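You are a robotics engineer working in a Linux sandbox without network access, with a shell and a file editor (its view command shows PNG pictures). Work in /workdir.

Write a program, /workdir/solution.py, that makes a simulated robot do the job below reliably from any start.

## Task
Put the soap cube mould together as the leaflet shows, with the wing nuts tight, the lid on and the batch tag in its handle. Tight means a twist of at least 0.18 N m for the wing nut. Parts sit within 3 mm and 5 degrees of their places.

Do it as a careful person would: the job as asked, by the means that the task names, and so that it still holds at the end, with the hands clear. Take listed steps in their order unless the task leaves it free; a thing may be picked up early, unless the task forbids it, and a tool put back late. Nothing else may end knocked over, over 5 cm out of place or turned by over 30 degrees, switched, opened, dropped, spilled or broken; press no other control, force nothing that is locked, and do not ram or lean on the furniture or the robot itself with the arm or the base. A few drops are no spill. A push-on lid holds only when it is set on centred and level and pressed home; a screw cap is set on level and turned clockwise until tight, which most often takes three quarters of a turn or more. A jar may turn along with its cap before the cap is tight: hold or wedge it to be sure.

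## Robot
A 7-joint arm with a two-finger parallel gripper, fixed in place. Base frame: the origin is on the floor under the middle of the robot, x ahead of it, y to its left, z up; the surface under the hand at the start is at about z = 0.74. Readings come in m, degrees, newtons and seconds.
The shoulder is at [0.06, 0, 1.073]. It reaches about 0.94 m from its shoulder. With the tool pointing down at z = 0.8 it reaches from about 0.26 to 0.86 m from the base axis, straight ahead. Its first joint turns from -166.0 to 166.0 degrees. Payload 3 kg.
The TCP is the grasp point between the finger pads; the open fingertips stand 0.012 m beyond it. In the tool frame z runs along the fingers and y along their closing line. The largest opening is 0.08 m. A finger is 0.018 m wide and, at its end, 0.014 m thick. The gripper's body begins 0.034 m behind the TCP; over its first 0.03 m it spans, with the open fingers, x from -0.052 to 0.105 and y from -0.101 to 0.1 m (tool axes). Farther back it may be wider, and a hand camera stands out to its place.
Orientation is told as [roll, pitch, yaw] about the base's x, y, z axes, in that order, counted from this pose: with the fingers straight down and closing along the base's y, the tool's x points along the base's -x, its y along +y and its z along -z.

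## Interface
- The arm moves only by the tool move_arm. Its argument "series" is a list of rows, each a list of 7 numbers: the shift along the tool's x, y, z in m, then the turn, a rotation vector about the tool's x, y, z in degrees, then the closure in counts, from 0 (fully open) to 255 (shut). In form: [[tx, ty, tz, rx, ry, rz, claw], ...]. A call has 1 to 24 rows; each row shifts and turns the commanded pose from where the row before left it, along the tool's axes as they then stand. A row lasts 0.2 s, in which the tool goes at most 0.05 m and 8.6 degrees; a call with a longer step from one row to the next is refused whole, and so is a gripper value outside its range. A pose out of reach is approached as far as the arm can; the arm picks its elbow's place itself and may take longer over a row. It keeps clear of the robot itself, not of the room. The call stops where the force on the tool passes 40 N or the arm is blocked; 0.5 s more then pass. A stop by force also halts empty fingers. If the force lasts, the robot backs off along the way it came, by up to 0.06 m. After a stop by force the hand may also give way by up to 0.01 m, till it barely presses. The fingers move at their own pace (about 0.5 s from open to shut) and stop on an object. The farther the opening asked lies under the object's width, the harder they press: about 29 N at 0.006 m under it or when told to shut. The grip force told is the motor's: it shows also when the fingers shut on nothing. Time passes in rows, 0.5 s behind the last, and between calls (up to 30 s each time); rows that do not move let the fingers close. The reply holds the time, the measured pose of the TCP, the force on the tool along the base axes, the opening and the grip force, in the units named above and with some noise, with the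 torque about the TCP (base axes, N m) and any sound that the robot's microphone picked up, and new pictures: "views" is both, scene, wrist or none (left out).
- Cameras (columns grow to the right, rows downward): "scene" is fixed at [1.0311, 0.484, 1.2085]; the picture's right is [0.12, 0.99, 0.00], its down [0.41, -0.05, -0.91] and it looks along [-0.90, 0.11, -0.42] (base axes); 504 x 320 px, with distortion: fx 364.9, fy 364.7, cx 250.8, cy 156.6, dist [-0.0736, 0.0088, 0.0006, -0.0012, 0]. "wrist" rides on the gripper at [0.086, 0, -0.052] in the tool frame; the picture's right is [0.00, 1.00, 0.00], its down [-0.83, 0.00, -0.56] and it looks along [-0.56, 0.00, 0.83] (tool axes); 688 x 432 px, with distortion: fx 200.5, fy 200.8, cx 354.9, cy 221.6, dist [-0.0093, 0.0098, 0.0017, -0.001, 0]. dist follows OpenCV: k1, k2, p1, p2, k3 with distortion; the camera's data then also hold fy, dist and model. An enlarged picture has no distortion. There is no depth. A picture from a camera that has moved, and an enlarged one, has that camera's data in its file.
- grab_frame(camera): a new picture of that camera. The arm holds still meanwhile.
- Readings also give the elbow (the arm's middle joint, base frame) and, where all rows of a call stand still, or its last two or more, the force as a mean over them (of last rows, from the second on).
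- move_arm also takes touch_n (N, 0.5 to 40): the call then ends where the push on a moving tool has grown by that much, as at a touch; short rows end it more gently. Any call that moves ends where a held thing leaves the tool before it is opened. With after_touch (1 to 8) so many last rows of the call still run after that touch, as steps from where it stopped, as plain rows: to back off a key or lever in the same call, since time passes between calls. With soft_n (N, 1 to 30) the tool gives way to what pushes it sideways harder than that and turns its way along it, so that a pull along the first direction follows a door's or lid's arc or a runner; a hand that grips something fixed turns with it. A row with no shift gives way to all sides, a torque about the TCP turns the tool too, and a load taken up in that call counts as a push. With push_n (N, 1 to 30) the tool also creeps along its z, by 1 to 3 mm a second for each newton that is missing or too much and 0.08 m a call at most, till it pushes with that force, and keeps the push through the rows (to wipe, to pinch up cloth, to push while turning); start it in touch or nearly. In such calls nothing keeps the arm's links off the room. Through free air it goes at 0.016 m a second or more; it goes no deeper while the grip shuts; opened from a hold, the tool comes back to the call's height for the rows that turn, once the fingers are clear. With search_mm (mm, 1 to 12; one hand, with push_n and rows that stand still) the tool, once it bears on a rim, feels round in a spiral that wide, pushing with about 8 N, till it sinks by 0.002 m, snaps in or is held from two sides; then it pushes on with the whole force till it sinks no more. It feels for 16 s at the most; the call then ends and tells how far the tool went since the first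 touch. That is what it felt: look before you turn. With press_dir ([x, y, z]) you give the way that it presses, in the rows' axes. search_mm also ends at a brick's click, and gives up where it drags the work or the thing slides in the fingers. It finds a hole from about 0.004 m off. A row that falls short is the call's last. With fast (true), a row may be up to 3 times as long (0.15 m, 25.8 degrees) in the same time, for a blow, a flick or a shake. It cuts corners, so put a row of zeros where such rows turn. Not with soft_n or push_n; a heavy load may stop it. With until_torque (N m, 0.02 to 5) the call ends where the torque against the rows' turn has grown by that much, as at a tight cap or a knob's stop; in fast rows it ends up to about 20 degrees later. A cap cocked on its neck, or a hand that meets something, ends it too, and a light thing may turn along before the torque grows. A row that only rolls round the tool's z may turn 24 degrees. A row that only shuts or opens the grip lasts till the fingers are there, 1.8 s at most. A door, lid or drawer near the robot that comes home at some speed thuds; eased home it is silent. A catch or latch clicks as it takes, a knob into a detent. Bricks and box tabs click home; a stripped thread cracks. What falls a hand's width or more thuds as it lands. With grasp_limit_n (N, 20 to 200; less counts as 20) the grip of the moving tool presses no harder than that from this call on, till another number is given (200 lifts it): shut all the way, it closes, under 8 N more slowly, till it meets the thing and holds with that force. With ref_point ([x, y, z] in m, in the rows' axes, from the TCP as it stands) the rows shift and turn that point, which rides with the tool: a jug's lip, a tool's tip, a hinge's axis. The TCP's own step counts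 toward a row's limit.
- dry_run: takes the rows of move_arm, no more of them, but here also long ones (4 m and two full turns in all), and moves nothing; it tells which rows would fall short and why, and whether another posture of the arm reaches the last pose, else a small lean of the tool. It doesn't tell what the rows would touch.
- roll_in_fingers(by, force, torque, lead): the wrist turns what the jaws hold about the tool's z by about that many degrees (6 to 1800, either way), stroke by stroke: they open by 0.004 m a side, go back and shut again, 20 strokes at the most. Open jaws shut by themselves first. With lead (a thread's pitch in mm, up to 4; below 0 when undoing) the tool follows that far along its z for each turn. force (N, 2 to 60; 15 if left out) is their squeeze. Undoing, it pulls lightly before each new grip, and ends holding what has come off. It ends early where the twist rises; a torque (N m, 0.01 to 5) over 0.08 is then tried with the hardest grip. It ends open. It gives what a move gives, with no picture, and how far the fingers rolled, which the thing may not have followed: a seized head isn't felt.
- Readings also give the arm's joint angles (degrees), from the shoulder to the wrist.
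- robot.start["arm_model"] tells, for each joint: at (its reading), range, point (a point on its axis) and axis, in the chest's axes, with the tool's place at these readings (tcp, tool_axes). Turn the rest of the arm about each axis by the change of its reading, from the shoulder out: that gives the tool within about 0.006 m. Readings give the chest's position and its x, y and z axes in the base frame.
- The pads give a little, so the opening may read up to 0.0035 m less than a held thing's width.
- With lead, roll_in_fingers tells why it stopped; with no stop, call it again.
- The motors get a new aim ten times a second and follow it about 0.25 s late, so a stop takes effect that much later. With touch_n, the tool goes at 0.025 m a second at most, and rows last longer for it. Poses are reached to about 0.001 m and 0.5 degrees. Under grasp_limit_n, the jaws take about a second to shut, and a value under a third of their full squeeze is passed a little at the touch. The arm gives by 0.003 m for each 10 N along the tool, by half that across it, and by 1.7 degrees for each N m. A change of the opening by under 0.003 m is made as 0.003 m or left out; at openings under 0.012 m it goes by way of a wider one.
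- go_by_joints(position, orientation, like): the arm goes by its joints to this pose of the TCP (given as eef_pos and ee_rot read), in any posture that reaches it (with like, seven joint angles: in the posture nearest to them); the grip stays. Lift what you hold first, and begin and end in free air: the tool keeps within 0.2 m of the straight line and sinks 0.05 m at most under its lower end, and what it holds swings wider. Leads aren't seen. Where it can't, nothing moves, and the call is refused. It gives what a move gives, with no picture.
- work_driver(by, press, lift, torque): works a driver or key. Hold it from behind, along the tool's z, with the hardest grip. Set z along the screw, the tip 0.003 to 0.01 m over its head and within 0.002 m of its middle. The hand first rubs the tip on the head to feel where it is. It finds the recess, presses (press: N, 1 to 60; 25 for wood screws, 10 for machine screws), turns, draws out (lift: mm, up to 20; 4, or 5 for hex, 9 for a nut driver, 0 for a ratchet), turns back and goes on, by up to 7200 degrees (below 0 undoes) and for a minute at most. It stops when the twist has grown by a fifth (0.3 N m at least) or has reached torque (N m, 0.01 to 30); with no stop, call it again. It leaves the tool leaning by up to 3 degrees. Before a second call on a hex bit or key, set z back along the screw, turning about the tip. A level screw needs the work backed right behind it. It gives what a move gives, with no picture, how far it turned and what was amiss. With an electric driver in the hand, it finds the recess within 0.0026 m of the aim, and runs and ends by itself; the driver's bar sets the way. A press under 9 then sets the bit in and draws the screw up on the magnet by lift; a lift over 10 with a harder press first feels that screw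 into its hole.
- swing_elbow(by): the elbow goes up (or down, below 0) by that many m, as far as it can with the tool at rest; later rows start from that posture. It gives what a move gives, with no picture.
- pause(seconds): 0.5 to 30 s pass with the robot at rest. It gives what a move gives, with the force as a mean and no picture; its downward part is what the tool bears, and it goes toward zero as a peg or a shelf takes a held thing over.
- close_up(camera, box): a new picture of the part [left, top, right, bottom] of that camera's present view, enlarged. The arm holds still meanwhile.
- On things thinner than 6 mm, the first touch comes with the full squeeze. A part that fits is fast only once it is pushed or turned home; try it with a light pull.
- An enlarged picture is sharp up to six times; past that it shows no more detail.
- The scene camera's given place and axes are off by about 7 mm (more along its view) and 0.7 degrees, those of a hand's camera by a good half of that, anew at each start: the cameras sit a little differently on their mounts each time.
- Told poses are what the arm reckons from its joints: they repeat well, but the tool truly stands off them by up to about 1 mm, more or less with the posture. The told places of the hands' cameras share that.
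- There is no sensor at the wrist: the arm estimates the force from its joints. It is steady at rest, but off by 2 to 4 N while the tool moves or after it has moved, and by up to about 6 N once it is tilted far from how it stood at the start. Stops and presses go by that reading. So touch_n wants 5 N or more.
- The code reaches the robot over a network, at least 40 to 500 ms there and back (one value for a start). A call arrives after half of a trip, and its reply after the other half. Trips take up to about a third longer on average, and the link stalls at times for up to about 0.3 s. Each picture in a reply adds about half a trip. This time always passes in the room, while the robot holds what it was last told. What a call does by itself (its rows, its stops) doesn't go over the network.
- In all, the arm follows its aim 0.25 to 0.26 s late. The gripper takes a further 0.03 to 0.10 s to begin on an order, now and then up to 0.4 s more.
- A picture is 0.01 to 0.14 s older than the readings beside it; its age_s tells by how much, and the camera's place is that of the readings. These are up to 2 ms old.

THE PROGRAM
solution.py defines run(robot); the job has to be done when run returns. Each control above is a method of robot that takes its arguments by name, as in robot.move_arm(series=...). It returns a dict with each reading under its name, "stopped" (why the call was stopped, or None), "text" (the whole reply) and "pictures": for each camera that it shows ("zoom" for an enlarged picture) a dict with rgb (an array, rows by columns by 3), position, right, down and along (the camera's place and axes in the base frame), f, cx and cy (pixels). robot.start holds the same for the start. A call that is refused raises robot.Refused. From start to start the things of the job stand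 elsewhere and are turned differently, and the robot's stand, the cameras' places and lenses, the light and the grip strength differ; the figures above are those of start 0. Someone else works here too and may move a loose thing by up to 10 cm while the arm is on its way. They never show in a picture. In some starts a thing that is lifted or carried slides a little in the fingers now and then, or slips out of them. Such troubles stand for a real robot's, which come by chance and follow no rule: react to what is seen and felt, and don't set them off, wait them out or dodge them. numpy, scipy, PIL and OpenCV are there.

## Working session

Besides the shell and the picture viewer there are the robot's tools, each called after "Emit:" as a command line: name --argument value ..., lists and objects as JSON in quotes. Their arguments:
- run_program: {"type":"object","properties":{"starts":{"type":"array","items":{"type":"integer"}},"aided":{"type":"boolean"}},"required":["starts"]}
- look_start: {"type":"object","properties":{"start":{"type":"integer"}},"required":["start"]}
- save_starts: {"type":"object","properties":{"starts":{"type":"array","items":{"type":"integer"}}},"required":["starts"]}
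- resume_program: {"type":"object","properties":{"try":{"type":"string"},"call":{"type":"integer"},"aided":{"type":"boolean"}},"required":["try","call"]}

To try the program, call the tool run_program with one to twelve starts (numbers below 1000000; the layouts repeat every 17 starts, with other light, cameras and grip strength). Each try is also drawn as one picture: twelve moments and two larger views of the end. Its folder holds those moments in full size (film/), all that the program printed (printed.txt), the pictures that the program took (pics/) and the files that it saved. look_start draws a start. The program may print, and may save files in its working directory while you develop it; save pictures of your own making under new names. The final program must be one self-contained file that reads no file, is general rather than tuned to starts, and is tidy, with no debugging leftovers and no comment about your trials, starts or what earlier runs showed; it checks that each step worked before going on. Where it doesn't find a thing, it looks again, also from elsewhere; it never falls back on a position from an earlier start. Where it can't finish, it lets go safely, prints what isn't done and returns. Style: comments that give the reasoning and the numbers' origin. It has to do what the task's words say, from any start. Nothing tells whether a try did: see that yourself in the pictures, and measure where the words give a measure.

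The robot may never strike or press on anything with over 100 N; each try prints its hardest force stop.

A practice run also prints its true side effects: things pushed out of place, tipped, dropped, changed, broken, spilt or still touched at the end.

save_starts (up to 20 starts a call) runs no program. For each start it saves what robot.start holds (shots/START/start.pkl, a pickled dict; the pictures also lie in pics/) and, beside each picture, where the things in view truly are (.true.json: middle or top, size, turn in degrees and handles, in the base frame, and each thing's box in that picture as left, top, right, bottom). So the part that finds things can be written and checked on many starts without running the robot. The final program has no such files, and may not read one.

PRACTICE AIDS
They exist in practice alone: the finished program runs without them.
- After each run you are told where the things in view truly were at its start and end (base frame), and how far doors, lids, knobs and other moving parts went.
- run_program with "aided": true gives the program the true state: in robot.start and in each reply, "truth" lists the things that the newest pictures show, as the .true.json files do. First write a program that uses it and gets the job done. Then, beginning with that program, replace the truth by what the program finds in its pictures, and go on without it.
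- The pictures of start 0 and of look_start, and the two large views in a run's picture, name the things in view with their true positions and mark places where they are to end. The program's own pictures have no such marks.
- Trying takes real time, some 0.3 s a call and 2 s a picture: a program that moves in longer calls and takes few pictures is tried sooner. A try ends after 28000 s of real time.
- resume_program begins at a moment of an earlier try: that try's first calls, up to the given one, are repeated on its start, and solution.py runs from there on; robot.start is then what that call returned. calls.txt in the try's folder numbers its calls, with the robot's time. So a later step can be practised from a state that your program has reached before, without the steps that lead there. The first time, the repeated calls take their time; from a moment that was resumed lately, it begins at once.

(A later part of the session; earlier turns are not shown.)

```bash
cd /workdir && cat src/d_arm.py src/e_find.py
```

```text
# ---------------------------------------------------------------------------------------- the arm

class Trouble(Exception):
    """A step that didn't work."""


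def tool_pose(position, yaw):
    """The tool pointing straight down; its hand camera then looks along `yaw`."""
    return standing(position, yaw) @ DOWN


def tool_yaw(tool):
    return yaw_of(tool @ DOWN)


class Arm:
    """Motion in the base frame, and the cameras' pictures as views."""
    ROW_SHIFT, ROW_TURN = 0.045, 8.0  # a little under what a row may do
    WIDEST = 0.08
    # From the arm's model: shoulder to wrist at full stretch, wrist to the last axis, and along that to the TCP.
    STRETCH, WRIST_OFFSET, HAND_LENGTH = 0.7194, 0.088, 0.207
    EASY_SPARE = 0.15  # the spare reach about midway between the robot's body and full stretch
    # A held wall hangs 50 mm under the TCP and a move by joints may sink 50 mm; the studs are 97 mm high.
    TRAVEL_HEIGHT = TABLE + 0.21
    # The mast on the robot's stand, and a way for the hand that keeps 25 mm off it: behind it, then over the shoulder.
    MAST = (-0.17, 0.175)
    ROUND_MAST = ((-0.28, 0.33, 1.1), (-0.28, 0.2, 1.12), (-0.28, 0.1, 1.2), (-0.23, 0.01, 1.25), (-0.12, 0.01, 1.25),
                  (0, 0.08, 1.25), (0.1, 0.3, 1.2))

    def __init__(self, robot):
        self.robot, self.claw, self.load = robot, 0, None
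        self.barred = []  # poses to which the arm found no way
        self._read(robot.start)
        self.aim = self.tool  # the commanded pose, from which the rows count
        self.model = {name: np.array(entry) for name, entry in robot.start['arm_model'].items()
                      if name in ('at', 'range', 'point', 'axis', 'tcp', 'tool_axes')}
        self.chest = pose(robot.start['chest position'], np.array(robot.start['chest axes']).T)
        self.shoulder = apply(self.chest, self.model['point'][0])
        self.wrist_range = self.model['range'][6]
        self.lenses = robot.start['pictures']
        self.told_mount = inv(self.tool) @ told_camera(self.lenses['wrist'])
        # The hand camera in the tool's frame and the scene camera in the base frame; both are calibrated later.
        self.mount, self.room_camera = self.told_mount, told_camera(self.lenses['scene'])

    def _read(self, reply):
        self.tool = pose(reply['eef_pos'], Rotation.from_euler('xyz', reply['ee_rot'], degrees=True).as_matrix()) @ DOWN
        self.force, self.torque = np.array(reply['wrist_force']), np.array(reply['wrist_torque'])
        self.opening, self.joints = reply['gripper_width'], np.array(reply['joint angles'])
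        self.reply = reply
        stopped = reply['stopped'] or ('a row fell short' if 'out of reach' in reply['text'] else None)
        if stopped:
            dbg('   stopped:', stopped[:70], self.force, self.torque, self.opening * 1e3)
            self.aim = self.tool
        return stopped

    def call(self, control, **arguments):
        try:
            return getattr(self.robot, control)(**arguments)
        except self.robot.Refused as refusal:
            raise Trouble(f'{control} was refused: {refusal}') from None

    # What the arm can reach

    def spare_reach(self, tool):
        """How far the arm is from its full stretch; below zero the pose is out of reach."""
        to_last_joint = tool[:3, 3] - self.HAND_LENGTH * tool[:3, 2] - self.shoulder
        along = to_last_joint @ tool[:3, 2]
        across = np.sqrt(to_last_joint @ to_last_joint - along ** 2)
        return self.STRETCH - np.hypot(along, across - self.WRIST_OFFSET)

    def bearing(self, point):
        return heading(point - self.shoulder)

    def wrist_angle(self, tool):
        """The last joint's angle with the elbow straight up, within the turn that centres on its range."""
        middle = np.mean(self.wrist_range)
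        return middle + wrap(self.bearing(tool[:3, 3]) - tool_yaw(tool) - middle)

    def wrist_room(self, tool):
        """Degrees that the last joint has left to its nearer stop."""
        angle = self.wrist_angle(tool)
        return min(angle - self.wrist_range[0], self.wrist_range[1] - angle)

    def tool_at(self, joints):
        model, chain = self.model, self.chest
        turns = Rotation.from_rotvec(unit(model['axis']) * (joints - model['at'])[:, None], degrees=True).as_matrix()
        for point, rotation in zip(model['point'], turns):
            chain = chain @ pose(point - rotation @ point, rotation)
        return chain @ pose(model['tcp'], model['tool_axes'].T)

    def posture(self, tool):
        """Joint angles with the elbow up that suit a pose; None if there are none.

        Under a tool that leans far the joints keep 15 degrees off their stops, and neither the elbow nor the
        forearm is turned over: between such postures the arm often has no way.
        """
        usual = np.array([self.bearing(tool[:3, 3]), 25, 0, 105, 0, 50, self.wrist_angle(tool)])
        if tilt_of(tool @ DOWN) < 28:
            return usual if self.wrist_room(tool) > 6 else None
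        low, high = (self.model['range'] + (15, -15)).T
        high[1] += 13  # at full stretch the upper arm comes down close to its stop
        low[[2, 4]], high[[2, 4]] = (-10, -75), (10, 75)

        def misfits(joints):
            return to_step(inv(tool) @ self.tool_at(joints)) / np.repeat((MM, 0.2), 3)

        result = least_squares(misfits, np.clip(usual, low + 1, high - 1), bounds=(low, high), max_nfev=30)
        return result.x if np.abs(result.fun).max() < 1 else None

    def reaches(self, tool):
        """The arm stops 0.6 mm short of full stretch, and a closer look can move a part by 2 mm."""
        barred = any(np.linalg.norm((tool - other)[:2, 3]) < 0.06 and abs(wrap(tool_yaw(tool) - tool_yaw(other))) < 60
                     for other in self.barred)
        return not barred and self.spare_reach(tool) > 2.5 * MM and self.posture(tool) is not None

    def within_reach(self, tool):
        """The pose, drawn in towards the shoulder as far as that is needed."""
        inward = turn('z', self.bearing(tool[:3, 3]))[:3, 0] * -MM
        while self.spare_reach(tool) < 2 * MM:
            tool = shift(*inward) @ tool
        return tool

    def overhead(self, tool):
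        return self.within_reach(raised(tool, max(0.0, self.TRAVEL_HEIGHT - tool[2, 3])))

    # Motion

    def unhook(self):
        """The arm can begin with the mast in the hollow of its forearm, 90 mm from the wrist. No move by joints
        leads out of that. The way round is slow and ends at a touch, as the room may be close behind the stand."""
        hollow = apply(self.chest, self.model['point'][4] - 0.09 * self.model['axis'][4])
        if np.linalg.norm(hollow[:2] - self.MAST) < 0.085:
            if self.move(*(tool_pose(point, 0) for point in self.ROUND_MAST), speed=0.1, touch_n=15):
                raise Trouble('the arm did not get round its mast')

    def fly(self, target, like):
        """A move through free air, by the joints.

        The mast on the robot's stand can be in the way of the usual posture; then any will do. Where none
        does, later plans keep off that pose.
        """
        orientation = Rotation.from_matrix((target @ DOWN)[:3, :3]).as_euler('xyz', degrees=True)
        for posture in ({'like': [float(angle) for angle in like]}, {}):
            with contextlib.suppress(Trouble):
                reply = self.call('go_by_joints', position=target[:3, 3].tolist(), orientation=orientation.tolist(), **posture)
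                self.aim = target
                return self._read(reply)
        self.barred.append(target)
        raise Trouble('the arm found no way to a pose')

    def rows(self, steps, **options):
        """Runs steps that count in the tool's own frame. Returns why the arm stopped, if it did."""
        for first in range(0, len(steps), 24):
            batch = steps[first:first + 24]
            reply = self.call('move_arm', series=[[*map(float, step), self.claw] for step in batch], **options)
            for step in batch:
                self.aim = self.aim @ from_step(step)
            stopped = self._read(reply)
            if stopped:
                return stopped
        return None

    def follow(self, path, rest=0, **options):
        """One row for each pose. Rows of rest at the end let the arm settle from 0.7 mm to 0.3 mm."""
        steps = [to_step(inv(a) @ b) for a, b in zip([self.aim, *path], path)]
        return self.rows(steps + [np.zeros(6)] * rest, **options)

    def move(self, *targets, speed=0.15, **options):
        """Straight moves from one target to the next."""
        path = [self.aim]
        for target in targets:
            start, whole = path[-1], to_step(inv(path[-1]) @ target)
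            count = int(max(1, np.ceil(np.linalg.norm(whole[:3]) / min(self.ROW_SHIFT, 0.2 * speed)),
                            np.ceil(np.linalg.norm(whole[3:]) / self.ROW_TURN)))
            path += [start @ from_step(whole * (k + 1) / count) for k in range(count)]
        return self.follow(path[1:], **options)

    def roll(self, degrees, pace=23.5, rest=0, **options):
        """Turns about the tool's own axis, clockwise from above, by `pace` degrees a row at the most."""
        count = int(np.ceil(abs(degrees) / pace))
        return self.rows([np.r_[np.zeros(5), degrees / count]] * count + [np.zeros(6)] * rest, **options)

    def rise(self):
        if self.aim[2, 3] < self.TRAVEL_HEIGHT - 0.005:
            return self.move(self.overhead(self.aim))
        return None

    def travel(self, target, then=None):
        """Up, across and down to a pose in free air, in a posture that suits the pose that is to follow."""
        like = self.posture(target if then is None else then)
        if like is None:
            raise Trouble('the wrist has no room for a pose')
        stopped = self.rise() or self.fly(self.overhead(target), like) or self.move(target, rest=1)
        if stopped:
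            raise Trouble(f'the arm was stopped on its way: {stopped}')

    def jaws(self, opening, **options):
        self.claw = int(np.clip(round(255 * (1 - opening / self.WIDEST)), 0, 255))
        self.rows([np.zeros(6)], **options)

    def grip(self, opening):
        """Shuts the jaws, and keeps in mind where the load came from and how wide they were."""
        self.jaws(0)
        self.load = self.aim, opening

    def release(self):
        _, opening = self.load
        self.load = None
        self.jaws(opening)

    def holds(self, width):
        """The pads give, so the opening may read 3.5 mm under the width."""
        return max(width - 3.5 * MM, 0.5 * MM) < self.opening < width + 2 * MM

    # Pictures

    def _picture(self, name, camera, points):
        """A picture, enlarged as far as it still shows these points (six times at the most)."""
        whole = View(self.lenses[name], camera)
        pixels = np.clip(whole.project(points), 0, whole.extent)
        low, high = pixels.min(axis=0), pixels.max(axis=0)
        half = whole.extent / 2 * np.clip(np.max((high - low + 12) / whole.extent), 1 / 6, 1)
        middle = np.clip((low + high) / 2, half, whole.extent - half)
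        return self.call('close_up', camera=name, box=np.r_[middle - half, middle + half].tolist())['pictures']['zoom']

    def look(self, points):
        picture = self._picture('wrist', self.tool @ self.mount, points)
        tool = told_camera(picture) @ inv(self.told_mount)
        return View(picture, tool @ self.mount, tool, self.opening)

    def look_from_room(self, points):
        return View(self._picture('scene', self.room_camera, points), self.room_camera, self.tool, self.opening)

    def viewpoint(self, point, yaw, away, lean=0.0, slant=20.0):
        """The tool's pose from which the hand camera sees a point `slant` degrees ahead of straight down."""
        tool = turn('z', yaw) @ turn('y', lean) @ DOWN
        sight = (turn('z', yaw) @ turn('y', -slant))[:3, :3] @ (0, 0, -away)
        return self.within_reach(shift(*(point - sight - tool[:3, :3] @ self.mount[:3, 3])) @ tool)


# ------------------------------------------------------------------------------ finding the things

# The colours of faces that point up, against the white of the base's liner, as the logarithms of
# red / green, blue / green and green. Light and shade change the first two by about 0.04 only.
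TONES = {BASE: (0.42, -0.29, -0.73), LONG_WALL: (0.1, -0.19, -0.06), SHORT_WALL: (0.1, -0.19, -0.06),
         LONG_DIVIDER: (0, 0, 0), SHORT_DIVIDER: (-0.36, 0.34, -0.5), BAR: (0.19, -0.08, -1.0),
         LID: (0.44, -0.27, -0.9), TAG: (0.1, -0.6, -0.04)}
# The height of each part's top face, and a line along it that has the part's colour: (half length, y), all in mm.
TOP_FACES = {BASE: (0, 100, 75), LONG_WALL: (50, 110, 0), SHORT_WALL: (50, 60, 0), LONG_DIVIDER: (44, 100, 0),
             SHORT_DIVIDER: (44, 60, 0), BAR: (10, 55, 0), LID: (LID_HEIGHT, 42, 6), TAG: (50, 34, 0)}


class LevelMap:
    """Views laid onto one level plane. What lies in that plane falls on the same spot in all of them."""
    PITCH = 2 * MM

    def __init__(self, views, frame, half_size):
        if not views:
            raise Trouble('the arm got to no place to look from')
        self.corner = frame @ shift(*np.negative(half_size))
        x, y = np.meshgrid(*(np.arange(-half, half, self.PITCH) for half in half_size))
        self.points = apply(frame, np.stack([x, y, 0 * x], axis=-1))
        self.colours, weights, edges = [], [], []
        for view in views:
            pixels = view.project(self.points)
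            colours = view.sample(pixels)
            # The sixth power leaves each spot to the two or three views that are nearest to it.
            weights.append(view.shows(pixels) / np.sum((self.points - view.eye) ** 2, axis=-1) ** 3)
            # An edge is kept as its doubled direction, which is the same for dark to light and light to dark.
            down, across = np.gradient(colours, axis=(0, 1))
            doubled = np.sum((across + 1j * down) ** 2, axis=-1) / (np.linalg.norm(colours, axis=-1) + 40) ** 2
            edges.append(doubled / (np.abs(doubled) + 0.04 ** 2))
            self.colours.append(colours)
        self.weights = np.array(weights) / (np.sum(weights, axis=0) + 1e-9)
        self.edges = np.sum(self.weights * edges, axis=0)

    def likeness(self, tone, white, tolerance=0.1):
        """How like this colour each spot is, 0 to 1."""
        red, green, blue = np.moveaxis(np.log((np.array(self.colours) + 2) / white), -1, 0)
        misfit = ((red - green - tone[0]) ** 2 + (blue - green - tone[1]) ** 2) / tolerance ** 2 + ((green - tone[2]) / 0.5) ** 2
        return np.sum(self.weights * np.exp(-0.5 * misfit), axis=0).astype(np.float32)

    def outside(self, likeness):
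        """How far each spot lies outside the outline of the largest patch of a colour."""
        patches, _ = ndimage.label(ndimage.uniform_filter(likeness, 5) > 0.4)
        if not patches.any():
            raise Trouble('the table was not seen')
        outline = ConvexHull(self.points[patches == 1 + np.argmax(np.bincount(patches.ravel())[1:])][:, :2]).equations
        return np.max(self.points[..., :2] @ outline[:, :2].T + outline[:, 2], axis=-1)

    def mean_over(self, chart, points, values):
        """For each spot: the mean of the chart at these points around it, each times its value."""
        cells = np.rint(points[:, 1::-1] / self.PITCH).astype(int)
        half = np.abs(cells).max(axis=0)
        kernel = np.zeros(2 * half + 1, np.float32)
        np.add.at(kernel, tuple((cells + half).T), values / len(cells))
        return cv2.filter2D(chart, -1, kernel, borderType=cv2.BORDER_CONSTANT)

    def guesses(self, shape, white, tolerance=0.1):
        """Places for a part whose top face lies in this plane, the likeliest first."""
        level, half_length, y = np.array(TOP_FACES[shape]) * MM
        on_top = (np.abs(shape.points[:, 2] - level) < MM) & (shape.reaches[:, 2] == 0)
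        outline, along = shape.points[on_top], shape.reaches[on_top]
        # An edge's colour step lies across it, hence the minus.
        facing = -np.cos(2 * np.arctan2(along[:, 1], along[:, 0]))
        inside = np.array(list(itertools.product(np.linspace(-half_length, half_length, 15), (-y, y), [0])))
        likeness = self.likeness(TONES[shape], white, tolerance)
        # The ends of the face move by 3 mm from one yaw to the next.
        yaws = np.linspace(0, 180, 2 * int(np.pi / 2 * np.abs(outline[:, 0]).max() / (3 * MM)), endpoint=False)
        best, best_yaw = np.zeros(likeness.shape), np.zeros(likeness.shape)
        for yaw in yaws:
            edges = np.real(self.edges * np.exp(-2j * np.radians(yaw))).astype(np.float32)
            score = (self.mean_over(edges, apply(turn('z', yaw), outline), facing)
                     * self.mean_over(likeness, apply(turn('z', yaw), inside), 1.0))
            best_yaw[score > best] = yaw
            best = np.maximum(best, score)
        while best.max() > 0.04:
            spot = np.unravel_index(np.argmax(best), best.shape)
            place = standing(self.points[spot] - (0, 0, level), yaw_of(self.corner) + best_yaw[spot])
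            yield place
            best[np.all(np.abs(apply(inv(place), self.points)[..., :2]) < (half_length / 2, 0.012), axis=-1)] = 0


def nearest_views(views, place, count):
    showing = [view for view in views if view.inside(view.project(place[:3, 3]))]
    return sorted(showing, key=lambda view: np.linalg.norm(view.eye - place[:3, 3]))[:count]


def fit_standing(part, views, others):
    """Fits a part that stands on the table. A wall's grooves tell which way round it is; a plate leans in its rack."""
    spread = (0.005, 0.005, 0.7 * MM, 3 if part.shape in RACKED else 0.2, 0.3, 1.5)
    ways = BOTH_WAYS if part.shape in (LONG_WALL, SHORT_WALL) else BOTH_WAYS[:1]
    others = [*others, Part(RACK, part.place)] if part.shape in RACKED else others
    fits = (fit_part(Part(part.shape, part.place @ way), views, spread, (0.009, 0.009, 0, 0, 0, 2), others) for way in ways)
    return max(fits, key=lambda fit: fit.support)


def find_parts(shape, views, floor, half_size, white, known):
    """The parts of a shape that stand on this floor (a pose) and in no known part, the clearest first."""
    chart, known = LevelMap(views, raised(floor, TOP_FACES[shape][0] * MM), half_size), list(known)
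    for place in itertools.islice(chart.guesses(shape, white), 10):
        if Part(shape, place).gap_to(known) > -MM:
            fit = fit_standing(Part(shape, place), nearest_views(views, place, 2), known)
            if fit.support > 0.6:
                known.append(Part(shape, upright(fit.place)))
                yield known[-1]


MAT_THICKNESS, REST_HEIGHT, RACK_HEIGHT = 9 * MM, 8 * MM, 12 * MM
STEEL, MAT, TABLE_TOP = (0, 0, -0.5), (-0.24, -0.04, -0.8), (0.18, -0.28, -0.4)
NUT_MIDDLE = shift(z=9 * MM)
NUT_HULL = NUT.points[ConvexHull(NUT.points).vertices]


class Ground:
    """What a round of views shows of the table: its heights, the bare spots of the mat, and where nuts may be."""

    def __init__(self, views, floor, half_size, white, known):
        chart = LevelMap(views, floor, half_size)
        mat, table = (chart.likeness(tone, white, 0.07) for tone in (MAT, TABLE_TOP))
        ground = np.maximum(mat, table)
        # What isn't the colour of the ground there is taken for a rack, except along the blurred rims.
        off_table, off_mat = chart.outside(ground), chart.outside(mat)
        covered = (ndimage.median_filter(np.where(off_mat < -0.008, mat, ground), 5) < 0.3) & (off_table < -0.008)
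        heights = np.select([off_table > 0.003, covered, off_mat > 0.003], [-1, RACK_HEIGHT, -MAT_THICKNESS])
        self.chart, self.heights = chart, ndimage.maximum_filter(heights, 7)
        # A bare spot has 20 mm of mat all round; its room is how far the nearest higher thing is.
        bare, room = (ndimage.distance_transform_edt(level)[::8, ::8] * chart.PITCH for level in (self.heights == 0, self.heights <= 0))
        self.bare, self.room = chart.points[::8, ::8][bare > 0.02], room[bare > 0.02]
        # A nut is a small grey patch with mat or table all round it, rather than part of a large thing.
        ring = np.array([turn('z', angle)[:3, 0] * 0.026 for angle in range(0, 360, 10)])
        score = ndimage.gaussian_filter(chart.likeness(STEEL, white, 0.07), 5 * MM / chart.PITCH)
        score *= chart.mean_over(ground, ring, 1.0) ** 2 * np.where(ndimage.grey_opening(heights, 30) > 0, 0.3, 1)
        self.spots = []
        while score.max() > 0.06:
            spot = chart.points[np.unravel_index(np.argmax(score), score.shape)]
            hidden = any(view.hidden(spot[None], np.concatenate([view.hand, *map(Part.solids, known)]))
                         for view in nearest_views(views, pose(spot), 1))
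            if not hidden and not any(part.stands_over(spot, 0.004) for part in known):
                self.spots.append(spot)
            score[np.linalg.norm(chart.points - spot, axis=-1) < 0.018] = 0

    def headroom(self, points):
        """How far the points stay over the ground, at the least."""
        cells = np.rint(apply(inv(self.chart.corner), points)[:, 1::-1] / self.chart.PITCH).astype(int)
        return np.min(points[:, 2] - self.chart.corner[2, 3] - self.heights[tuple(np.clip(cells, 0, np.subtract(self.heights.shape, 1)).T)])


def nut_turns(pitch):
    """All the ways that a nut may lie, about `pitch` degrees apart."""
    for tilt in np.linspace(0, 180, round(180 / pitch) + 1):
        for side in np.linspace(0, 360, max(1, round(360 / pitch * np.sin(np.radians(tilt)))), endpoint=False):
            for spin in np.arange(0, 180, pitch):
                yield turn('z', side) @ turn('y', tilt) @ turn('z', spin)


def fit_nut(views, spot, levels, others):
    """A nut near this spot, however it lies, with its lowest point at one of these levels.

    Every way of lying gets votes from the edges in the views; the best few are then fitted.
    """
    slides = np.array(list(itertools.product(*[np.linspace(-0.012, 0.012, 15)] * 2, np.array(levels) - levels[0])))
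    charts = []
    for view in views:
        per_mm = view.focal[0] * MM / np.linalg.norm(spot - view.eye)
        down, across = np.gradient(cv2.GaussianBlur(view.rgb, None, 0.3 * per_mm), axis=(0, 1))
        doubled = np.sum((across + 1j * down) ** 2, axis=-1) * (per_mm / (np.linalg.norm(view.rgb, axis=-1) + 40)) ** 2
        edges = ndimage.gaussian_filter(doubled / (np.abs(doubled) + 0.08 ** 2), 0.5 * per_mm).astype(np.complex64)
        charts.append((view, edges, np.rint(view.project(spot + slides) - view.project(spot)).astype(int)))
    ranked = []
    for way in nut_turns(13):
        place = shift(*(spot - apply(way, NUT_MIDDLE[:3, 3]))) @ way
        place = raised(place, levels[0] - apply(place, NUT_HULL)[:, 2].min())
        votes = np.zeros(len(slides))
        for view, edges, offsets in charts:
            middles, halves = NUT.edges(apply(inv(place), view.eye))
            pixels = view.project(apply(place, middles))
            along = (view.project(apply(place, middles + halves)) - pixels) @ (1, 1j)
            seen = ~view.hidden(apply(place, middles), Part(NUT, place).solids())
            column, row = np.clip(np.rint(pixels[seen]).astype(int) + offsets[:, None], 0, view.extent - 1).T
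            # A piece that finds no edge counts against the way, or the one with the most pieces would win.
            votes += np.real(-np.conj(along[seen] ** 2) / np.abs(along[seen] ** 2 + 1e-9) @ edges[row, column]) - 0.2 * seen.sum()
        ranked.append((votes.max(), shift(*slides[np.argmax(votes)]) @ place))
    ranked.sort(key=lambda entry: -entry[0])
    fits = [refit_nut(place, views, others) for _, place in ranked[:12]]
    return max(fits, key=lambda fit: fit.merit_of(fit.parts))


def refit_nut(place, views, others):
    for _ in range(2):
        fit = Fit(views, [Freedom([Part(NUT, place)], (0.002, 0.002, 0.002, 8, 8, 8), pivot=place @ NUT_MIDDLE)], others)
        place = fit.place
    return fit
```

```bash
cd /workdir && cat src/f_plan.py src/g_bench.py src/h_build.py
```

```text
# ------------------------------------------------------------------------------- seats and grasps

BOTH_WAYS = (np.eye(4), turn('z', 180))


class Seat:
    """Where a part belongs on the base (mm, degrees), the kind of part that guides it there, and the
    height at which it meets that guide. A part without grooves may go in either way round."""

    def __init__(self, shape, position, yaw, guide, entry, either_way=False):
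        self.shape, self.guide, self.entry = shape, guide, (entry - position[2]) * MM
        self.place = standing(np.array(position) * MM, yaw)
        # The studs have a ledge 12 mm under their tips. At `past` a part has passed all that can catch it.
        self.ledge = self.entry - 0.012 if shape in (LONG_WALL, BAR) else np.inf
        self.past = self.entry - (0.017 if guide is BASE else 0.008)
        self.ways = BOTH_WAYS if either_way else BOTH_WAYS[:1]


LID_LEVEL = LINER + DIVIDER_HEIGHT  # its ribs rest on the dividers
# The leaflet's steps. Of a pair the far one goes first. The short walls aim 0.3 mm inward, at the lead-in.
WALLS_AND_DIVIDERS = [
    *(Seat(LONG_WALL, (0, side * STUD_Y, 0), 90 - 90 * side, BASE, STUD_TOP) for side in (1, -1)),
    *(Seat(SHORT_WALL, (side * (END_GROOVE_X - 0.3), 0, 0), -90 * side, LONG_WALL, WALL_HEIGHT) for side in (1, -1)),
    *(Seat(LONG_DIVIDER, (0, y, LINER), 0, SHORT_WALL, WALL_HEIGHT, True) for y in CROSS_Y[::-1]),
    *(Seat(SHORT_DIVIDER, (x, 0, LINER), 90, LONG_WALL, WALL_HEIGHT, True) for x in CROSS_X)]
BARS = [Seat(BAR, (side * STUD_X, 0, WALL_HEIGHT), 90, BASE, STUD_TOP, True) for side in (1, -1)]
NUTS = [Seat(NUT, (i * STUD_X, j * STUD_Y, WALL_HEIGHT + BAR_HEIGHT), 0, BASE, STUD_TOP)
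        for i, j in ((1, 1), (-1, -1), (-1, 1), (1, -1))]
LID_AND_TAG = [Seat(LID, (0, 0, LID_LEVEL), 0, BASE, WALL_HEIGHT + BAR_HEIGHT, True),
               Seat(TAG, (0, 0, LID_LEVEL + LID_HEIGHT - SLOT_DEPTH), 0, LID, LID_LEVEL + LID_HEIGHT, True)]

# How each part is held (mm): the width between the pads, the TCP's height over the part's foot, and how
# far off the middle the grasp may be. The pads lie 12 to 17 mm deep; on a bar they stay over the short wall.
HOLDS = {LONG_WALL: (20, 45, 30), SHORT_WALL: (11.7, 46, 45), LONG_DIVIDER: (3, 42, 80), SHORT_DIVIDER: (3, 42, 40),
         BAR: (35.8, 15, 20), LID: (19, 30, 30), TAG: (2.2, 48, 20)}
RACKED, RACK_LEAN = (LONG_DIVIDER, SHORT_DIVIDER, TAG), 12  # the slots are 5.7 mm wide and 12 mm deep


class Grasp:
    """The tool on a part: `along` it from its middle, the camera at one end or the other, pitched about
    the closing line. For more reach it may come rolled over; the part then lines up with the pads.
    For more room under the hand it may grip `higher` than is usual."""

    def __init__(self, shape, along, end, pitch, roll, higher):
        self.shape, self.along, self.end, self.pitch, self.roll = shape, along, end, pitch, roll
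        self.width, self.height = HOLDS[shape][0] * MM, HOLDS[shape][1] * MM + higher
        self.opening = self.width + 11 * MM
        self.awkwardness = (along / 0.04) ** 2 + (pitch / 9) ** 2 + (roll / 3) ** 2 + higher / MM

    @property
    def tool(self):
        """The tool in the frame of the part that it holds."""
        return shift(self.along, 0, self.height) @ turn('y', self.pitch) @ turn('z', self.end) @ DOWN

    def at(self, place):
        """The tool's pose for taking the part. A plate leans with it, about the middle of its rack's slot."""
        lean = np.clip(self.roll, -RACK_LEAN, RACK_LEAN) if self.shape in RACKED else 0
        leaning = place @ shift(z=4 * MM) @ turn('x', lean) @ shift(z=self.height - 4 * MM)
        return leaning @ turn('x', self.roll - lean) @ shift(z=-self.height) @ self.tool


@functools.lru_cache
def grasps_for(shape):
    rolls, highers = (range(-18, 19, 2), (0, 4 * MM)) if shape is not BAR else ((0,), (0,))
    grid = itertools.product(np.linspace(-1, 1, 11) * HOLDS[shape][2] * MM, (0, 180), range(-28, 29, 4), rolls, highers)
    return [Grasp(shape, *choice) for choice in grid]


def hand_gap(tool, opening, parts):
    near = [part for part in parts if distance(part.place, tool) < 0.3]
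    return Part(draw_hand(round(opening / MM)), tool).gap_to(near)


def grasps_on(arm, part, around):
    """The grasps on a part that the arm reaches with the hand clear of the parts around, the plainest first."""
    # With the camera at one end the last joint may be near its stop, which leaves it no room to go on.
    cramped = {end: max(0, 30 - arm.wrist_room(part.place @ turn('z', end) @ DOWN)) for end in (0, 180)}
    for grasp in sorted(grasps_for(part.shape), key=lambda grasp: grasp.awkwardness + cramped[grasp.end] / 5):
        tool = grasp.at(part.place)
        if arm.reaches(tool) and hand_gap(tool, grasp.opening, around) > 1.5 * MM:
            yield grasp


def plan(arm, part, target, ways, entry, around):
    """The plainest grasp that also serves at the target, with the way round that the part goes there."""
    # Of two ways round, the one with the smaller swing keeps the part's ends off the surroundings.
    ways = sorted(ways, key=lambda way: abs(wrap(yaw_of(target @ way) - yaw_of(part.place))))
    for grasp in grasps_on(arm, part, around):
        for way in ways:
            tool = target @ way @ grasp.tool
            if arm.reaches(tool) and arm.reaches(raised(tool, entry + 5 * MM)) and hand_gap(tool, grasp.opening, around) > MM:
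                return grasp, way
    raise Trouble(f'no grasp on the {part.shape.name} is within reach')


# ------------------------------------------------------------------------------ keeping track of things

KIT = {LONG_WALL: 2, LID: 1, BAR: 2, TAG: 1, SHORT_DIVIDER: 4, SHORT_WALL: 2, LONG_DIVIDER: 2, NUT: 4}
# The kit is laid out along the base, mostly in front of it. The search takes in the table's whole length.
FIELD_MIDDLE, FIELD = shift(y=-0.05), (0.66, 0.32)


class Bench:
    """What is known of the things on the table, and the looks that keep that up to date."""

    def __init__(self, arm):
        self.arm, self.base, self.mat = arm, None, None
        self.white = np.full(3, 160.0)  # a usual white, until the liner has been seen
        self.loose = []  # parts on the table, in the robot's frame
        self.built = []  # parts in the mould, in the base's frame
        self.ground, self.rounds = None, 0

    def mould(self, base=None):
        base = self.base if base is None else base
        return [Part(BASE, base), *(Part(part.shape, base @ part.place) for part in self.built)]

    def outline(self):
        return apply(self.base, BASE.corners())

    def around(self, part=None):
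        return [other for other in self.loose if other is not part] + self.mould()

    def look_down(self, point, yaw, away=0.36):
        """A wide view from straight above a point, or none if the arm can't get there."""
        arm = self.arm
        try:
            arm.travel(arm.viewpoint(point, yaw, away, lean=20, slant=0))
        except Trouble:
            return []
        corners = [(i * 0.7 * away, j * 1.1 * away, 0) for i in (-1, 1) for j in (-1, 1)]
        return [arm.look(apply(standing(point, yaw), corners))]

    def find_base(self):
        """The scene camera says roughly where the base is; failing that, the hand camera goes round."""
        arm = self.arm
        level = TABLE + MAT_THICKNESS + BASE_HEIGHT * MM
        in_reach = shift(*arm.shoulder[:2], level)
        bearings = arm.bearing(arm.tool[:3, 3]) + np.array([0, 40, -40, 80, -80])
        overviews = (view for bearing in bearings
                     for view in self.look_down(apply(in_reach @ turn('z', bearing), (0.6, 0, 0)), bearing, 0.42))
        for overview in itertools.chain([View(arm.lenses['scene'], arm.room_camera)], overviews):
            for guess in itertools.islice(LevelMap([overview], in_reach, (0.9, 0.9)).guesses(BASE, self.white, 0.2), 2):
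                views = self.look_down(guess[:3, 3], arm.bearing(guess[:3, 3])) or [overview]
                for place in itertools.islice(LevelMap(views, guess, (0.25, 0.25)).guesses(BASE, self.white, 0.2), 1):
                    fit = fit_part(Part(BASE, place), views, (0.01, 0.01, 0.01, 1, 1, 2), (0.008, 0.008, 0.012, 0, 0, 2))
                    dbg('base', guess[:3, 3] * 1e3, yaw_of(guess), fit.place[:3, 3] * 1e3, yaw_of(fit.place), fit.support)
                    if fit.support > 0.6:
                        # Both ways round are alike; its y is taken to point away from the robot.
                        across = arm.bearing(place[:3, 3]) - 90
                        self.base = standing(fit.place[:3, 3], across + wrap(yaw_of(fit.place) - across, 180))
                        return
        raise Trouble('the base was not found')

    def calibrate(self):
        """Six views of the base, turned and leaning against each other, show how the hand camera sits."""
        arm, views = self.arm, []
        for yaw, lean, slant in ((0, 0, 20), (0, 20, 0), (90, -20, 42), (90, 0, 20), (180, 20, 0), (180, 0, 20)):
            with contextlib.suppress(Trouble):
                arm.travel(arm.viewpoint(self.base[:3, 3], yaw_of(self.base) + yaw, 0.26, lean, slant))
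                views.append(arm.look(self.outline()))
        base, arm.mount = calibrate(views, self.base, arm.mount)
        self.base = upright(base)
        self.mat = raised(self.base, -BASE_HEIGHT * MM)
        liner = apply(self.base, np.outer(np.linspace(-0.08, 0.08, 21), (1, 0, 0)))
        self.white = np.median([view.sample(view.project(liner)[None]) for view in views], axis=(0, 1, 2))
        view = arm.look_from_room(apply(self.base, 1.3 * BASE.corners()))
        spread = (0.01, 0.01, 0.01, 0.7, 0.7, 0.7)
        fit = fit_part(Part(BASE, self.base), [view], spread, (0.025, 0.025, 0.02, 0, 0, 0))
        fit = fit_part(Part(BASE, fit.place), [view], spread, (0.004, 0.004, 0.004, 0, 0, 1.5))
        dbg('room camera', mmdeg(to_step(inv(self.base) @ fit.place)), fit.support, self.white)
        if fit.support > 0.4:
            arm.room_camera = self.base @ inv(fit.place) @ arm.room_camera

    def find_mould(self):
        """Finds the mould again, which someone may have pushed. It is known by its long walls, if it has any."""
        views = next(filter(None, (self.look_down(self.base[:3, 3], yaw_of(self.base) + yaw, 0.4) for yaw in (90, 45, 135))), [])
        marks = [part for part in self.built if part.shape is LONG_WALL] or [Part(BASE, np.eye(4))]
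        chart = LevelMap(views, raised(self.base, TOP_FACES[marks[0].shape][0] * MM), (0.32, 0.28))
        guesses = [place @ way @ inv(mark.place) for place in itertools.islice(chart.guesses(marks[0].shape, self.white), 3)
                   for way in BOTH_WAYS for mark in marks]
        fits = [Fit(views, [Freedom(self.mould(base), (0.005, 0.005, 0.001, 0.15, 0.15, 2), (0.008, 0.008, 0, 0, 0, 2))])
                for base in [self.base, *guesses] if abs(wrap(yaw_of(base) - yaw_of(self.base))) < 90]
        best = max(fits, key=lambda fit: fit.support)
        dbg('  mould again', mmdeg(to_step(inv(self.base) @ best.place)), [round(fit.support, 2) for fit in fits])
        if best.support < 0.4:
            raise Trouble('the mould was not found again')
        self.base = standing((*best.place[:2, 3], self.base[2, 3]), yaw_of(best.place))

    def look_round(self):
        """A row of views along the table. Every other round is taken from between and beyond the last one's places."""
        self.rounds += 1
        xs, y = ((-0.36, -0.18, 0, 0.18, 0.36), -0.07) if self.rounds % 2 else ((-0.42, -0.27, -0.09, 0.09, 0.27, 0.45), -0.11)
        return [view for x in xs for view in self.look_down(apply(self.mat, (x, y, 0)), yaw_of(self.mat) + 90)]

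    def missing(self, shape):
        return KIT[shape] - sum(part.shape is shape for part in self.built + self.loose)

    def survey(self, with_nuts=False):
        """Finds the parts that aren't in the mould yet. Nuts need a closer look, which waits till they are wanted."""
        views = []
        for _ in range(2):
            views += self.look_round()
            self.loose = []
            for shape in (shape for shape in KIT if shape is not NUT):
                # A bar lies on its rests or on the other bar; what has been moved may be off the mat.
                levels = (REST_HEIGHT, REST_HEIGHT + BAR_HEIGHT * MM, 0, -MAT_THICKNESS) if shape is BAR else (0, -MAT_THICKNESS)
                found = (part for level in levels for part in
                         find_parts(shape, views, raised(self.mat @ FIELD_MIDDLE, level), FIELD, self.white, self.around()))
                for part in itertools.islice(found, self.missing(shape)):
                    self.loose.append(part)
            if with_nuts:
                self.ground = Ground(views, self.mat @ FIELD_MIDDLE, FIELD, self.white, self.around())
                dbg('spots', *[apply(inv(self.base), spot)[:2].round(3) * 1e3 for spot in self.ground.spots[:7]])
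                spots = (spot for spot in self.ground.spots[:7] if not any(part.stands_over(spot, 0.008) for part in self.loose))
                for nut in itertools.islice(filter(None, map(self.measure_nut, spots)), self.missing(NUT)):
                    self.loose.append(nut)
            dbg('survey', len(views), 'views, missing', [shape.name for shape in KIT if self.missing(shape)])
            if not any(self.missing(shape) for shape in KIT if with_nuts or shape is not NUT):
                return

    def measure_nut(self, spot, levels=None):
        """The nut at this spot, from two views 40 degrees apart; None if there is none."""
        arm, views = self.arm, []
        for side in (-45, 45):
            arm.travel(arm.viewpoint(spot, arm.bearing(spot) + side, 0.28, slant=28))
            views.append(arm.look(spot + 0.035 * np.r_[np.eye(3), -np.eye(3)]))
        if levels is None:
            levels = self.mat[2, 3] - np.array([1, 0.5, 0]) * MAT_THICKNESS
        fit = fit_nut(views, spot, levels, self.around())
        dbg('  nut', fit.place[:3, 3] * 1e3, 'tilt', tilt_of(fit.place), 'xtilt', np.degrees(np.arcsin(fit.place[2, 0])), 'yaw', yaw_of(fit.place), 'low', apply(fit.place, NUT_HULL)[:, 2].min() * 1e3, fit.support)
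        return Part(NUT, fit.place) if fit.support > 0.6 else None

    def look_at_mould(self, part):
        """Both cameras on the mould and one more part; each sees well across the other's line of sight."""
        points = np.concatenate([self.outline(), part.corners()])
        return [self.arm.look(points), self.arm.look_from_room(points)]

    def fit_mould(self, views, freedom, least=0.35):
        """Fits the mould and one more part together, so that the cameras' errors cancel between them."""
        mould = self.mould()
        freedoms = [Freedom(mould, (0.003, 0.003, 0.001, 0.15, 0.15, 1), (0.004, 0.004, 0, 0, 0, 1))]
        freedoms += [Freedom(mould + freedom.parts, (0.001, 0.001, 0.001, 0.15, 0.15, 0.15), view=view) for view in views[1:]]
        # Built parts have some 0.6 mm of play.
        freedoms += [Freedom([part], (0.3 * MM, 0.3 * MM, 0, 0, 0, 0.12)) for part in mould[1:]]
        fit = Fit(views, [*freedoms, freedom])
        dbg('  mould', mmdeg(freedoms[0].step), fit.support_of(mould), '| part', mmdeg(freedom.step), fit.support_of(freedom.parts), fit.found(freedom.parts)[1])
        if fit.support_of(mould) < least:
            raise Trouble('the mould is not where it was')
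        return fit

    def adopt(self, fit):
        """Keeps what a fit found of the mould. Returns the base as the hand camera saw it; the height
        and level that are kept are the calibrated ones."""
        base = fit.place
        for part, seen in zip(self.built, fit.parts[1:]):
            part.place = inv(base) @ fit.place_of(seen)
        self.base = standing((*base[:2, 3], self.base[2, 3]), yaw_of(base))
        return base

    def bring(self, shape, in_hand, place):
        """Brings a held part to this place in the base's frame, wherever the mould is by now, and sees both."""
        arm = self.arm
        arm.travel(arm.within_reach(self.base @ place @ inv(in_hand)))
        # In its place the mould shows 0.8 of its edges or more, until the lid is on; shifted along itself, up to 0.7.
        with contextlib.suppress(Trouble):
            return self.see_in_hand(shape, in_hand, least=0.4 if shape in (LID, TAG) else 0.75)
        self.find_mould()
        arm.travel(arm.within_reach(self.base @ place @ inv(in_hand)))
        return self.see_in_hand(shape, in_hand)

    def see_in_hand(self, shape, in_hand, least=0.35):
        """The base as the hand camera sees it, and the held part's pose in the tool's frame.

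        Mostly a part is where it was gripped. It can also have slid between the pads; that is only
        believed where it explains clearly more edges.
        """
        views = self.look_at_mould(Part(shape, self.arm.tool @ in_hand))
        tool = views[0].tool
        best, most = None, 0
        # Each guess is a turn between the pads and how far to search from there.
        for swing, search in ((0, None), (0, (0.01, 0, 0.01, 0, 8, 0)), *((swing, (0.01, 0, 0.01, 0, 8, 0)) for swing in (14, -14, 28, -28))):
            if swing and best.support_of(best.parts[-1:]) > 0.65:
                break
            held = Part(shape, tool @ turn('y', swing) @ in_hand)
            slack, swivel = (0.006, 5) if search else (0.7 * MM, 0.4)
            fit = self.fit_mould(views, Freedom([held], (slack, 0.7 * MM, slack, 0.5, swivel, 0.5), search, tool), least)
            if best is None or fit.merit_of([held]) > 1.1 * most + 1.3:
                best, most = fit, fit.merit_of([held])
        if best.support_of(best.parts[-1:]) < 0.45:
            raise Trouble(f'the {shape.name} is not seen in the hand')
        return self.adopt(best), inv(tool) @ best.place_of(best.parts[-1])

    def target(self, seat):
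        """The seat on the base, with each of its ends carried along by the guide that is nearest to it."""
        guides = [part for part in self.built if part.shape is seat.guide]
        if not guides:
            return seat.place
        ends = apply(seat.place, np.outer((-0.5, 0.5), (seat.shape.size[0], 0, 0)))
        for end in ends:
            guide = min(guides, key=lambda part: np.linalg.norm(part.seat[:3, 3] - end))
            end[:] = apply(guide.place @ inv(guide.seat), end)
        return standing((*ends.mean(axis=0)[:2], seat.place[2, 3]), heading(ends[1] - ends[0]))


# ------------------------------------------------------------------------- parts that drop into place

class Builder:
    """Takes the parts that drop into their seats, and puts them there."""
    TOUCH = 10  # N; the force reading wanders by up to 4 N in a move
    # A part that catches is lifted a little and let down again, off by these (mm, mm, degrees). The arm
    # meets a pose to about 0.5 mm, which is about the play.
    NUDGES = 2 * ((0, 0, 0), (0, 0, 0), (0, 0, 0), (0, 0.7, 0), (0, -0.7, 0), (0.7, 0, 0), (-0.7, 0, 0), (0, 0, 0.4),
                  (0, 0, -0.4), (0.7, 0.7, 0), (-0.7, -0.7, 0), (0.7, -0.7, 0), (-0.7, 0.7, 0))
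    # On the studs' ledge a part has 1.1 mm of play, twice that under it. Slid to and fro (mm along it, across it
    # and down, at 3 N a mm) it finds the way; the grip's give takes up half of such a stroke.
    ZIGZAG = ((0, 0, -1), (0, 2.5, -2), (0, -2.5, -2.5), (1.5, 2.5, -3), (1.5, -2.5, -3.5), (-1.5, 2.5, -4),
              (-1.5, -2.5, -4.5), (0, 0, -5))

    def __init__(self, arm, bench):
        self.arm, self.bench = arm, bench
        self.doubted = set()  # the kinds of part that seemed shifted, and have been searched for since

    def make_room(self):
        """Beside a standing wall the hand can't get down to a bar, so such a bar is laid on the other one first."""
        arm, bench = self.arm, self.bench
        walls = [Part(seat.shape, bench.base @ seat.place) for seat in WALLS_AND_DIVIDERS if seat.shape is LONG_WALL]
        bars = [part for part in bench.loose if part.shape is BAR]
        shut_in = [bar for bar in bars if not any(grasps_on(arm, bar, walls))]
        if len(shut_in) != 1 or len(bars) != 2:
            return
        bar, lower = shut_in[0], next(part for part in bars if part not in shut_in)
        target = raised(lower.place, BAR_HEIGHT * MM)
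        grasp, way = plan(arm, bar, target, BOTH_WAYS, 0, bench.around(bar))
        self.take(bar, grasp)
        tool = target @ way @ grasp.tool
        arm.travel(raised(tool, 0.01))
        arm.move(raised(tool, -2 * MM), speed=0.025, touch_n=6)
        arm.release()
        bar.place = target @ way

    def put_in(self, seat):
        bench = self.bench
        target = bench.base @ bench.target(seat)

        def effort(part):
            """The upper of two stacked parts goes first, then the one that needs no turning round, then the nearest."""
            swing = min(abs(wrap(yaw_of(target @ way) - yaw_of(part.place))) for way in seat.ways)
            return -round((part.place[2, 3] - bench.mat[2, 3]) / 0.009), swing > 120, distance(part.place, target)

        part = min((part for part in bench.loose if part.shape is seat.shape), key=effort, default=None)
        if part is None:
            raise Trouble(f'no {seat.shape.name} was found')
        grasp, way = plan(self.arm, part, target, seat.ways, seat.entry, bench.around(part))
        dbg('=====', seat.shape.name, 'grasp', round(grasp.along * 1e3), grasp.pitch, grasp.roll, 'yaw', round(tool_yaw(grasp.at(part.place))), 'way', yaw_of(way), 't', self.arm.reply['t'])
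        self.take(part, grasp)
        bench.loose.remove(part)
        self.insert(seat, way, inv(grasp.tool))
        self.arm.release()
        self.check(seat, way)

    def take(self, part, grasp):
        arm, tool = self.arm, grasp.at(part.place)
        # A last look, from over everything and from beside the part: seen edge on, a plate doesn't show where it ends.
        lookouts = (shift(*side * part.place[:3, 1]) @ raised(tool, self.bench.mat[2, 3] + 0.13 - tool[2, 3]) for side in (-0.05, 0.05))
        arm.travel(arm.within_reach(min(lookouts, key=lambda pose: abs(arm.spare_reach(pose) - arm.EASY_SPARE))), tool)
        arm.jaws(0.05)
        fit = fit_standing(part, [arm.look(part.corners())], self.bench.around(part))
        dbg('  part ', mmdeg(fit.freedoms[0].step), fit.support, fit.cross_support, len(fit.weights))
        shifted = fit.cross_support < 0.66 and part.shape not in self.doubted
        if shifted or fit.support < 0.6 or abs(wrap(yaw_of(fit.place) - yaw_of(part.place))) > 90:
            self.doubted.add(part.shape)
            raise Trouble(f'the {part.shape.name} is not where it was')
        part.place = upright(fit.place)
        tool = grasp.at(part.place)
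        arm.jaws(grasp.opening + 0.08 * np.sin(np.radians(abs(grasp.roll))))
        above = map(arm.within_reach, (raised(tool, 0.07), tool @ shift(z=-0.025)))
        if arm.move(*above) or arm.move(tool, speed=0.025, touch_n=self.TOUCH, rest=1):
            raise Trouble(f'the fingers met something beside the {part.shape.name}')
        arm.grip(grasp.opening)
        arm.move(arm.within_reach(tool @ inv(grasp.tool) @ shift(z=0.025) @ grasp.tool), speed=0.04)
        dbg('  lifted', arm.opening * 1e3, arm.force, arm.torque)
        if not arm.holds(grasp.width):
            raise Trouble(f'the fingers missed the {part.shape.name}')

    def insert(self, seat, way, in_hand):
        """Lowers the held part into its seat.

        A part that catches at one end swivels between the pads under less force than the arm can feel.
        So it first goes slowly a little way into its guides, and goes on once both ends are seen to be in.
        """
        arm, bench = self.arm, self.bench
        ends = np.outer((-0.5, 0.5), (seat.shape.size[0], 0, 0))

        def tool_over(base, height, nudge=(0, 0, 0)):
            off = standing((nudge[0] * MM, nudge[1] * MM, height), nudge[2])
            return base @ bench.target(seat) @ off @ way @ inv(in_hand)

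        def higher_end(base):
            return apply(inv(base @ seat.place) @ arm.tool @ in_hand, ends)[:, 2].max()

        base, in_hand = bench.bring(seat.shape, in_hand, raised(bench.target(seat), seat.entry + 0.02) @ way)
        for nudge in self.NUDGES:
            height = min(higher_end(base), seat.entry)
            inside = height < seat.past + 0.003
            start = min(height + 0.003, seat.past) if inside else height + 0.003
            arm.move(arm.within_reach(tool_over(base, start, nudge)), speed=0.06, rest=1)
            if inside:
                # A stop takes effect 0.25 s late, so the last of the way is slow.
                if not arm.move(tool_over(base, 0.004, nudge), speed=0.025, touch_n=self.TOUCH):
                    arm.move(tool_over(base, -0.003, nudge), speed=0.01, touch_n=self.TOUCH)
            elif abs(height - seat.ledge) < 0.003:
                arm.move(*(tool_over(base, seat.ledge + z * MM, np.add(nudge, (x, y, 0))) for x, y, z in self.ZIGZAG),
                         speed=0.007, rest=1)
            else:
                arm.move(tool_over(base, seat.past, nudge), speed=0.012, touch_n=self.TOUCH)
            base, in_hand = bench.see_in_hand(seat.shape, in_hand)
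            dbg('  down ', nudge, mmdeg(to_step(inv(base @ bench.target(seat) @ way) @ arm.tool @ in_hand)), arm.force)
            # The task allows 3 mm, and an end is measured to about 0.8 mm.
            if higher_end(base) < 2.2 * MM:
                return
        arm.move(arm.within_reach(raised(arm.aim, seat.entry + 0.01 - higher_end(base))), speed=0.05)
        raise Trouble(f'the {seat.shape.name} would not go in')

    def check(self, seat, way):
        arm, bench = self.arm, self.bench
        arm.move(arm.within_reach(raised(arm.aim, 0.03)), arm.overhead(arm.aim), rest=1)
        part = Part(seat.shape, bench.base @ bench.target(seat) @ way)
        fit = bench.fit_mould(bench.look_at_mould(part), Freedom([part], (0.001, 0.001, 0.001, 0.7, 0.7, 0.5)))
        found = inv(bench.adopt(fit)) @ fit.place_of(part)
        dbg('  check', mmdeg(to_step(inv(seat.place @ way) @ found)))
        if fit.support_of([part]) < 0.45:
            raise Trouble(f'the {seat.shape.name} has not stayed in its seat')
        bench.built.append(Part(seat.shape, standing((*found[:2, 3], seat.place[2, 3]), yaw_of(found)), seat.place @ way))
```

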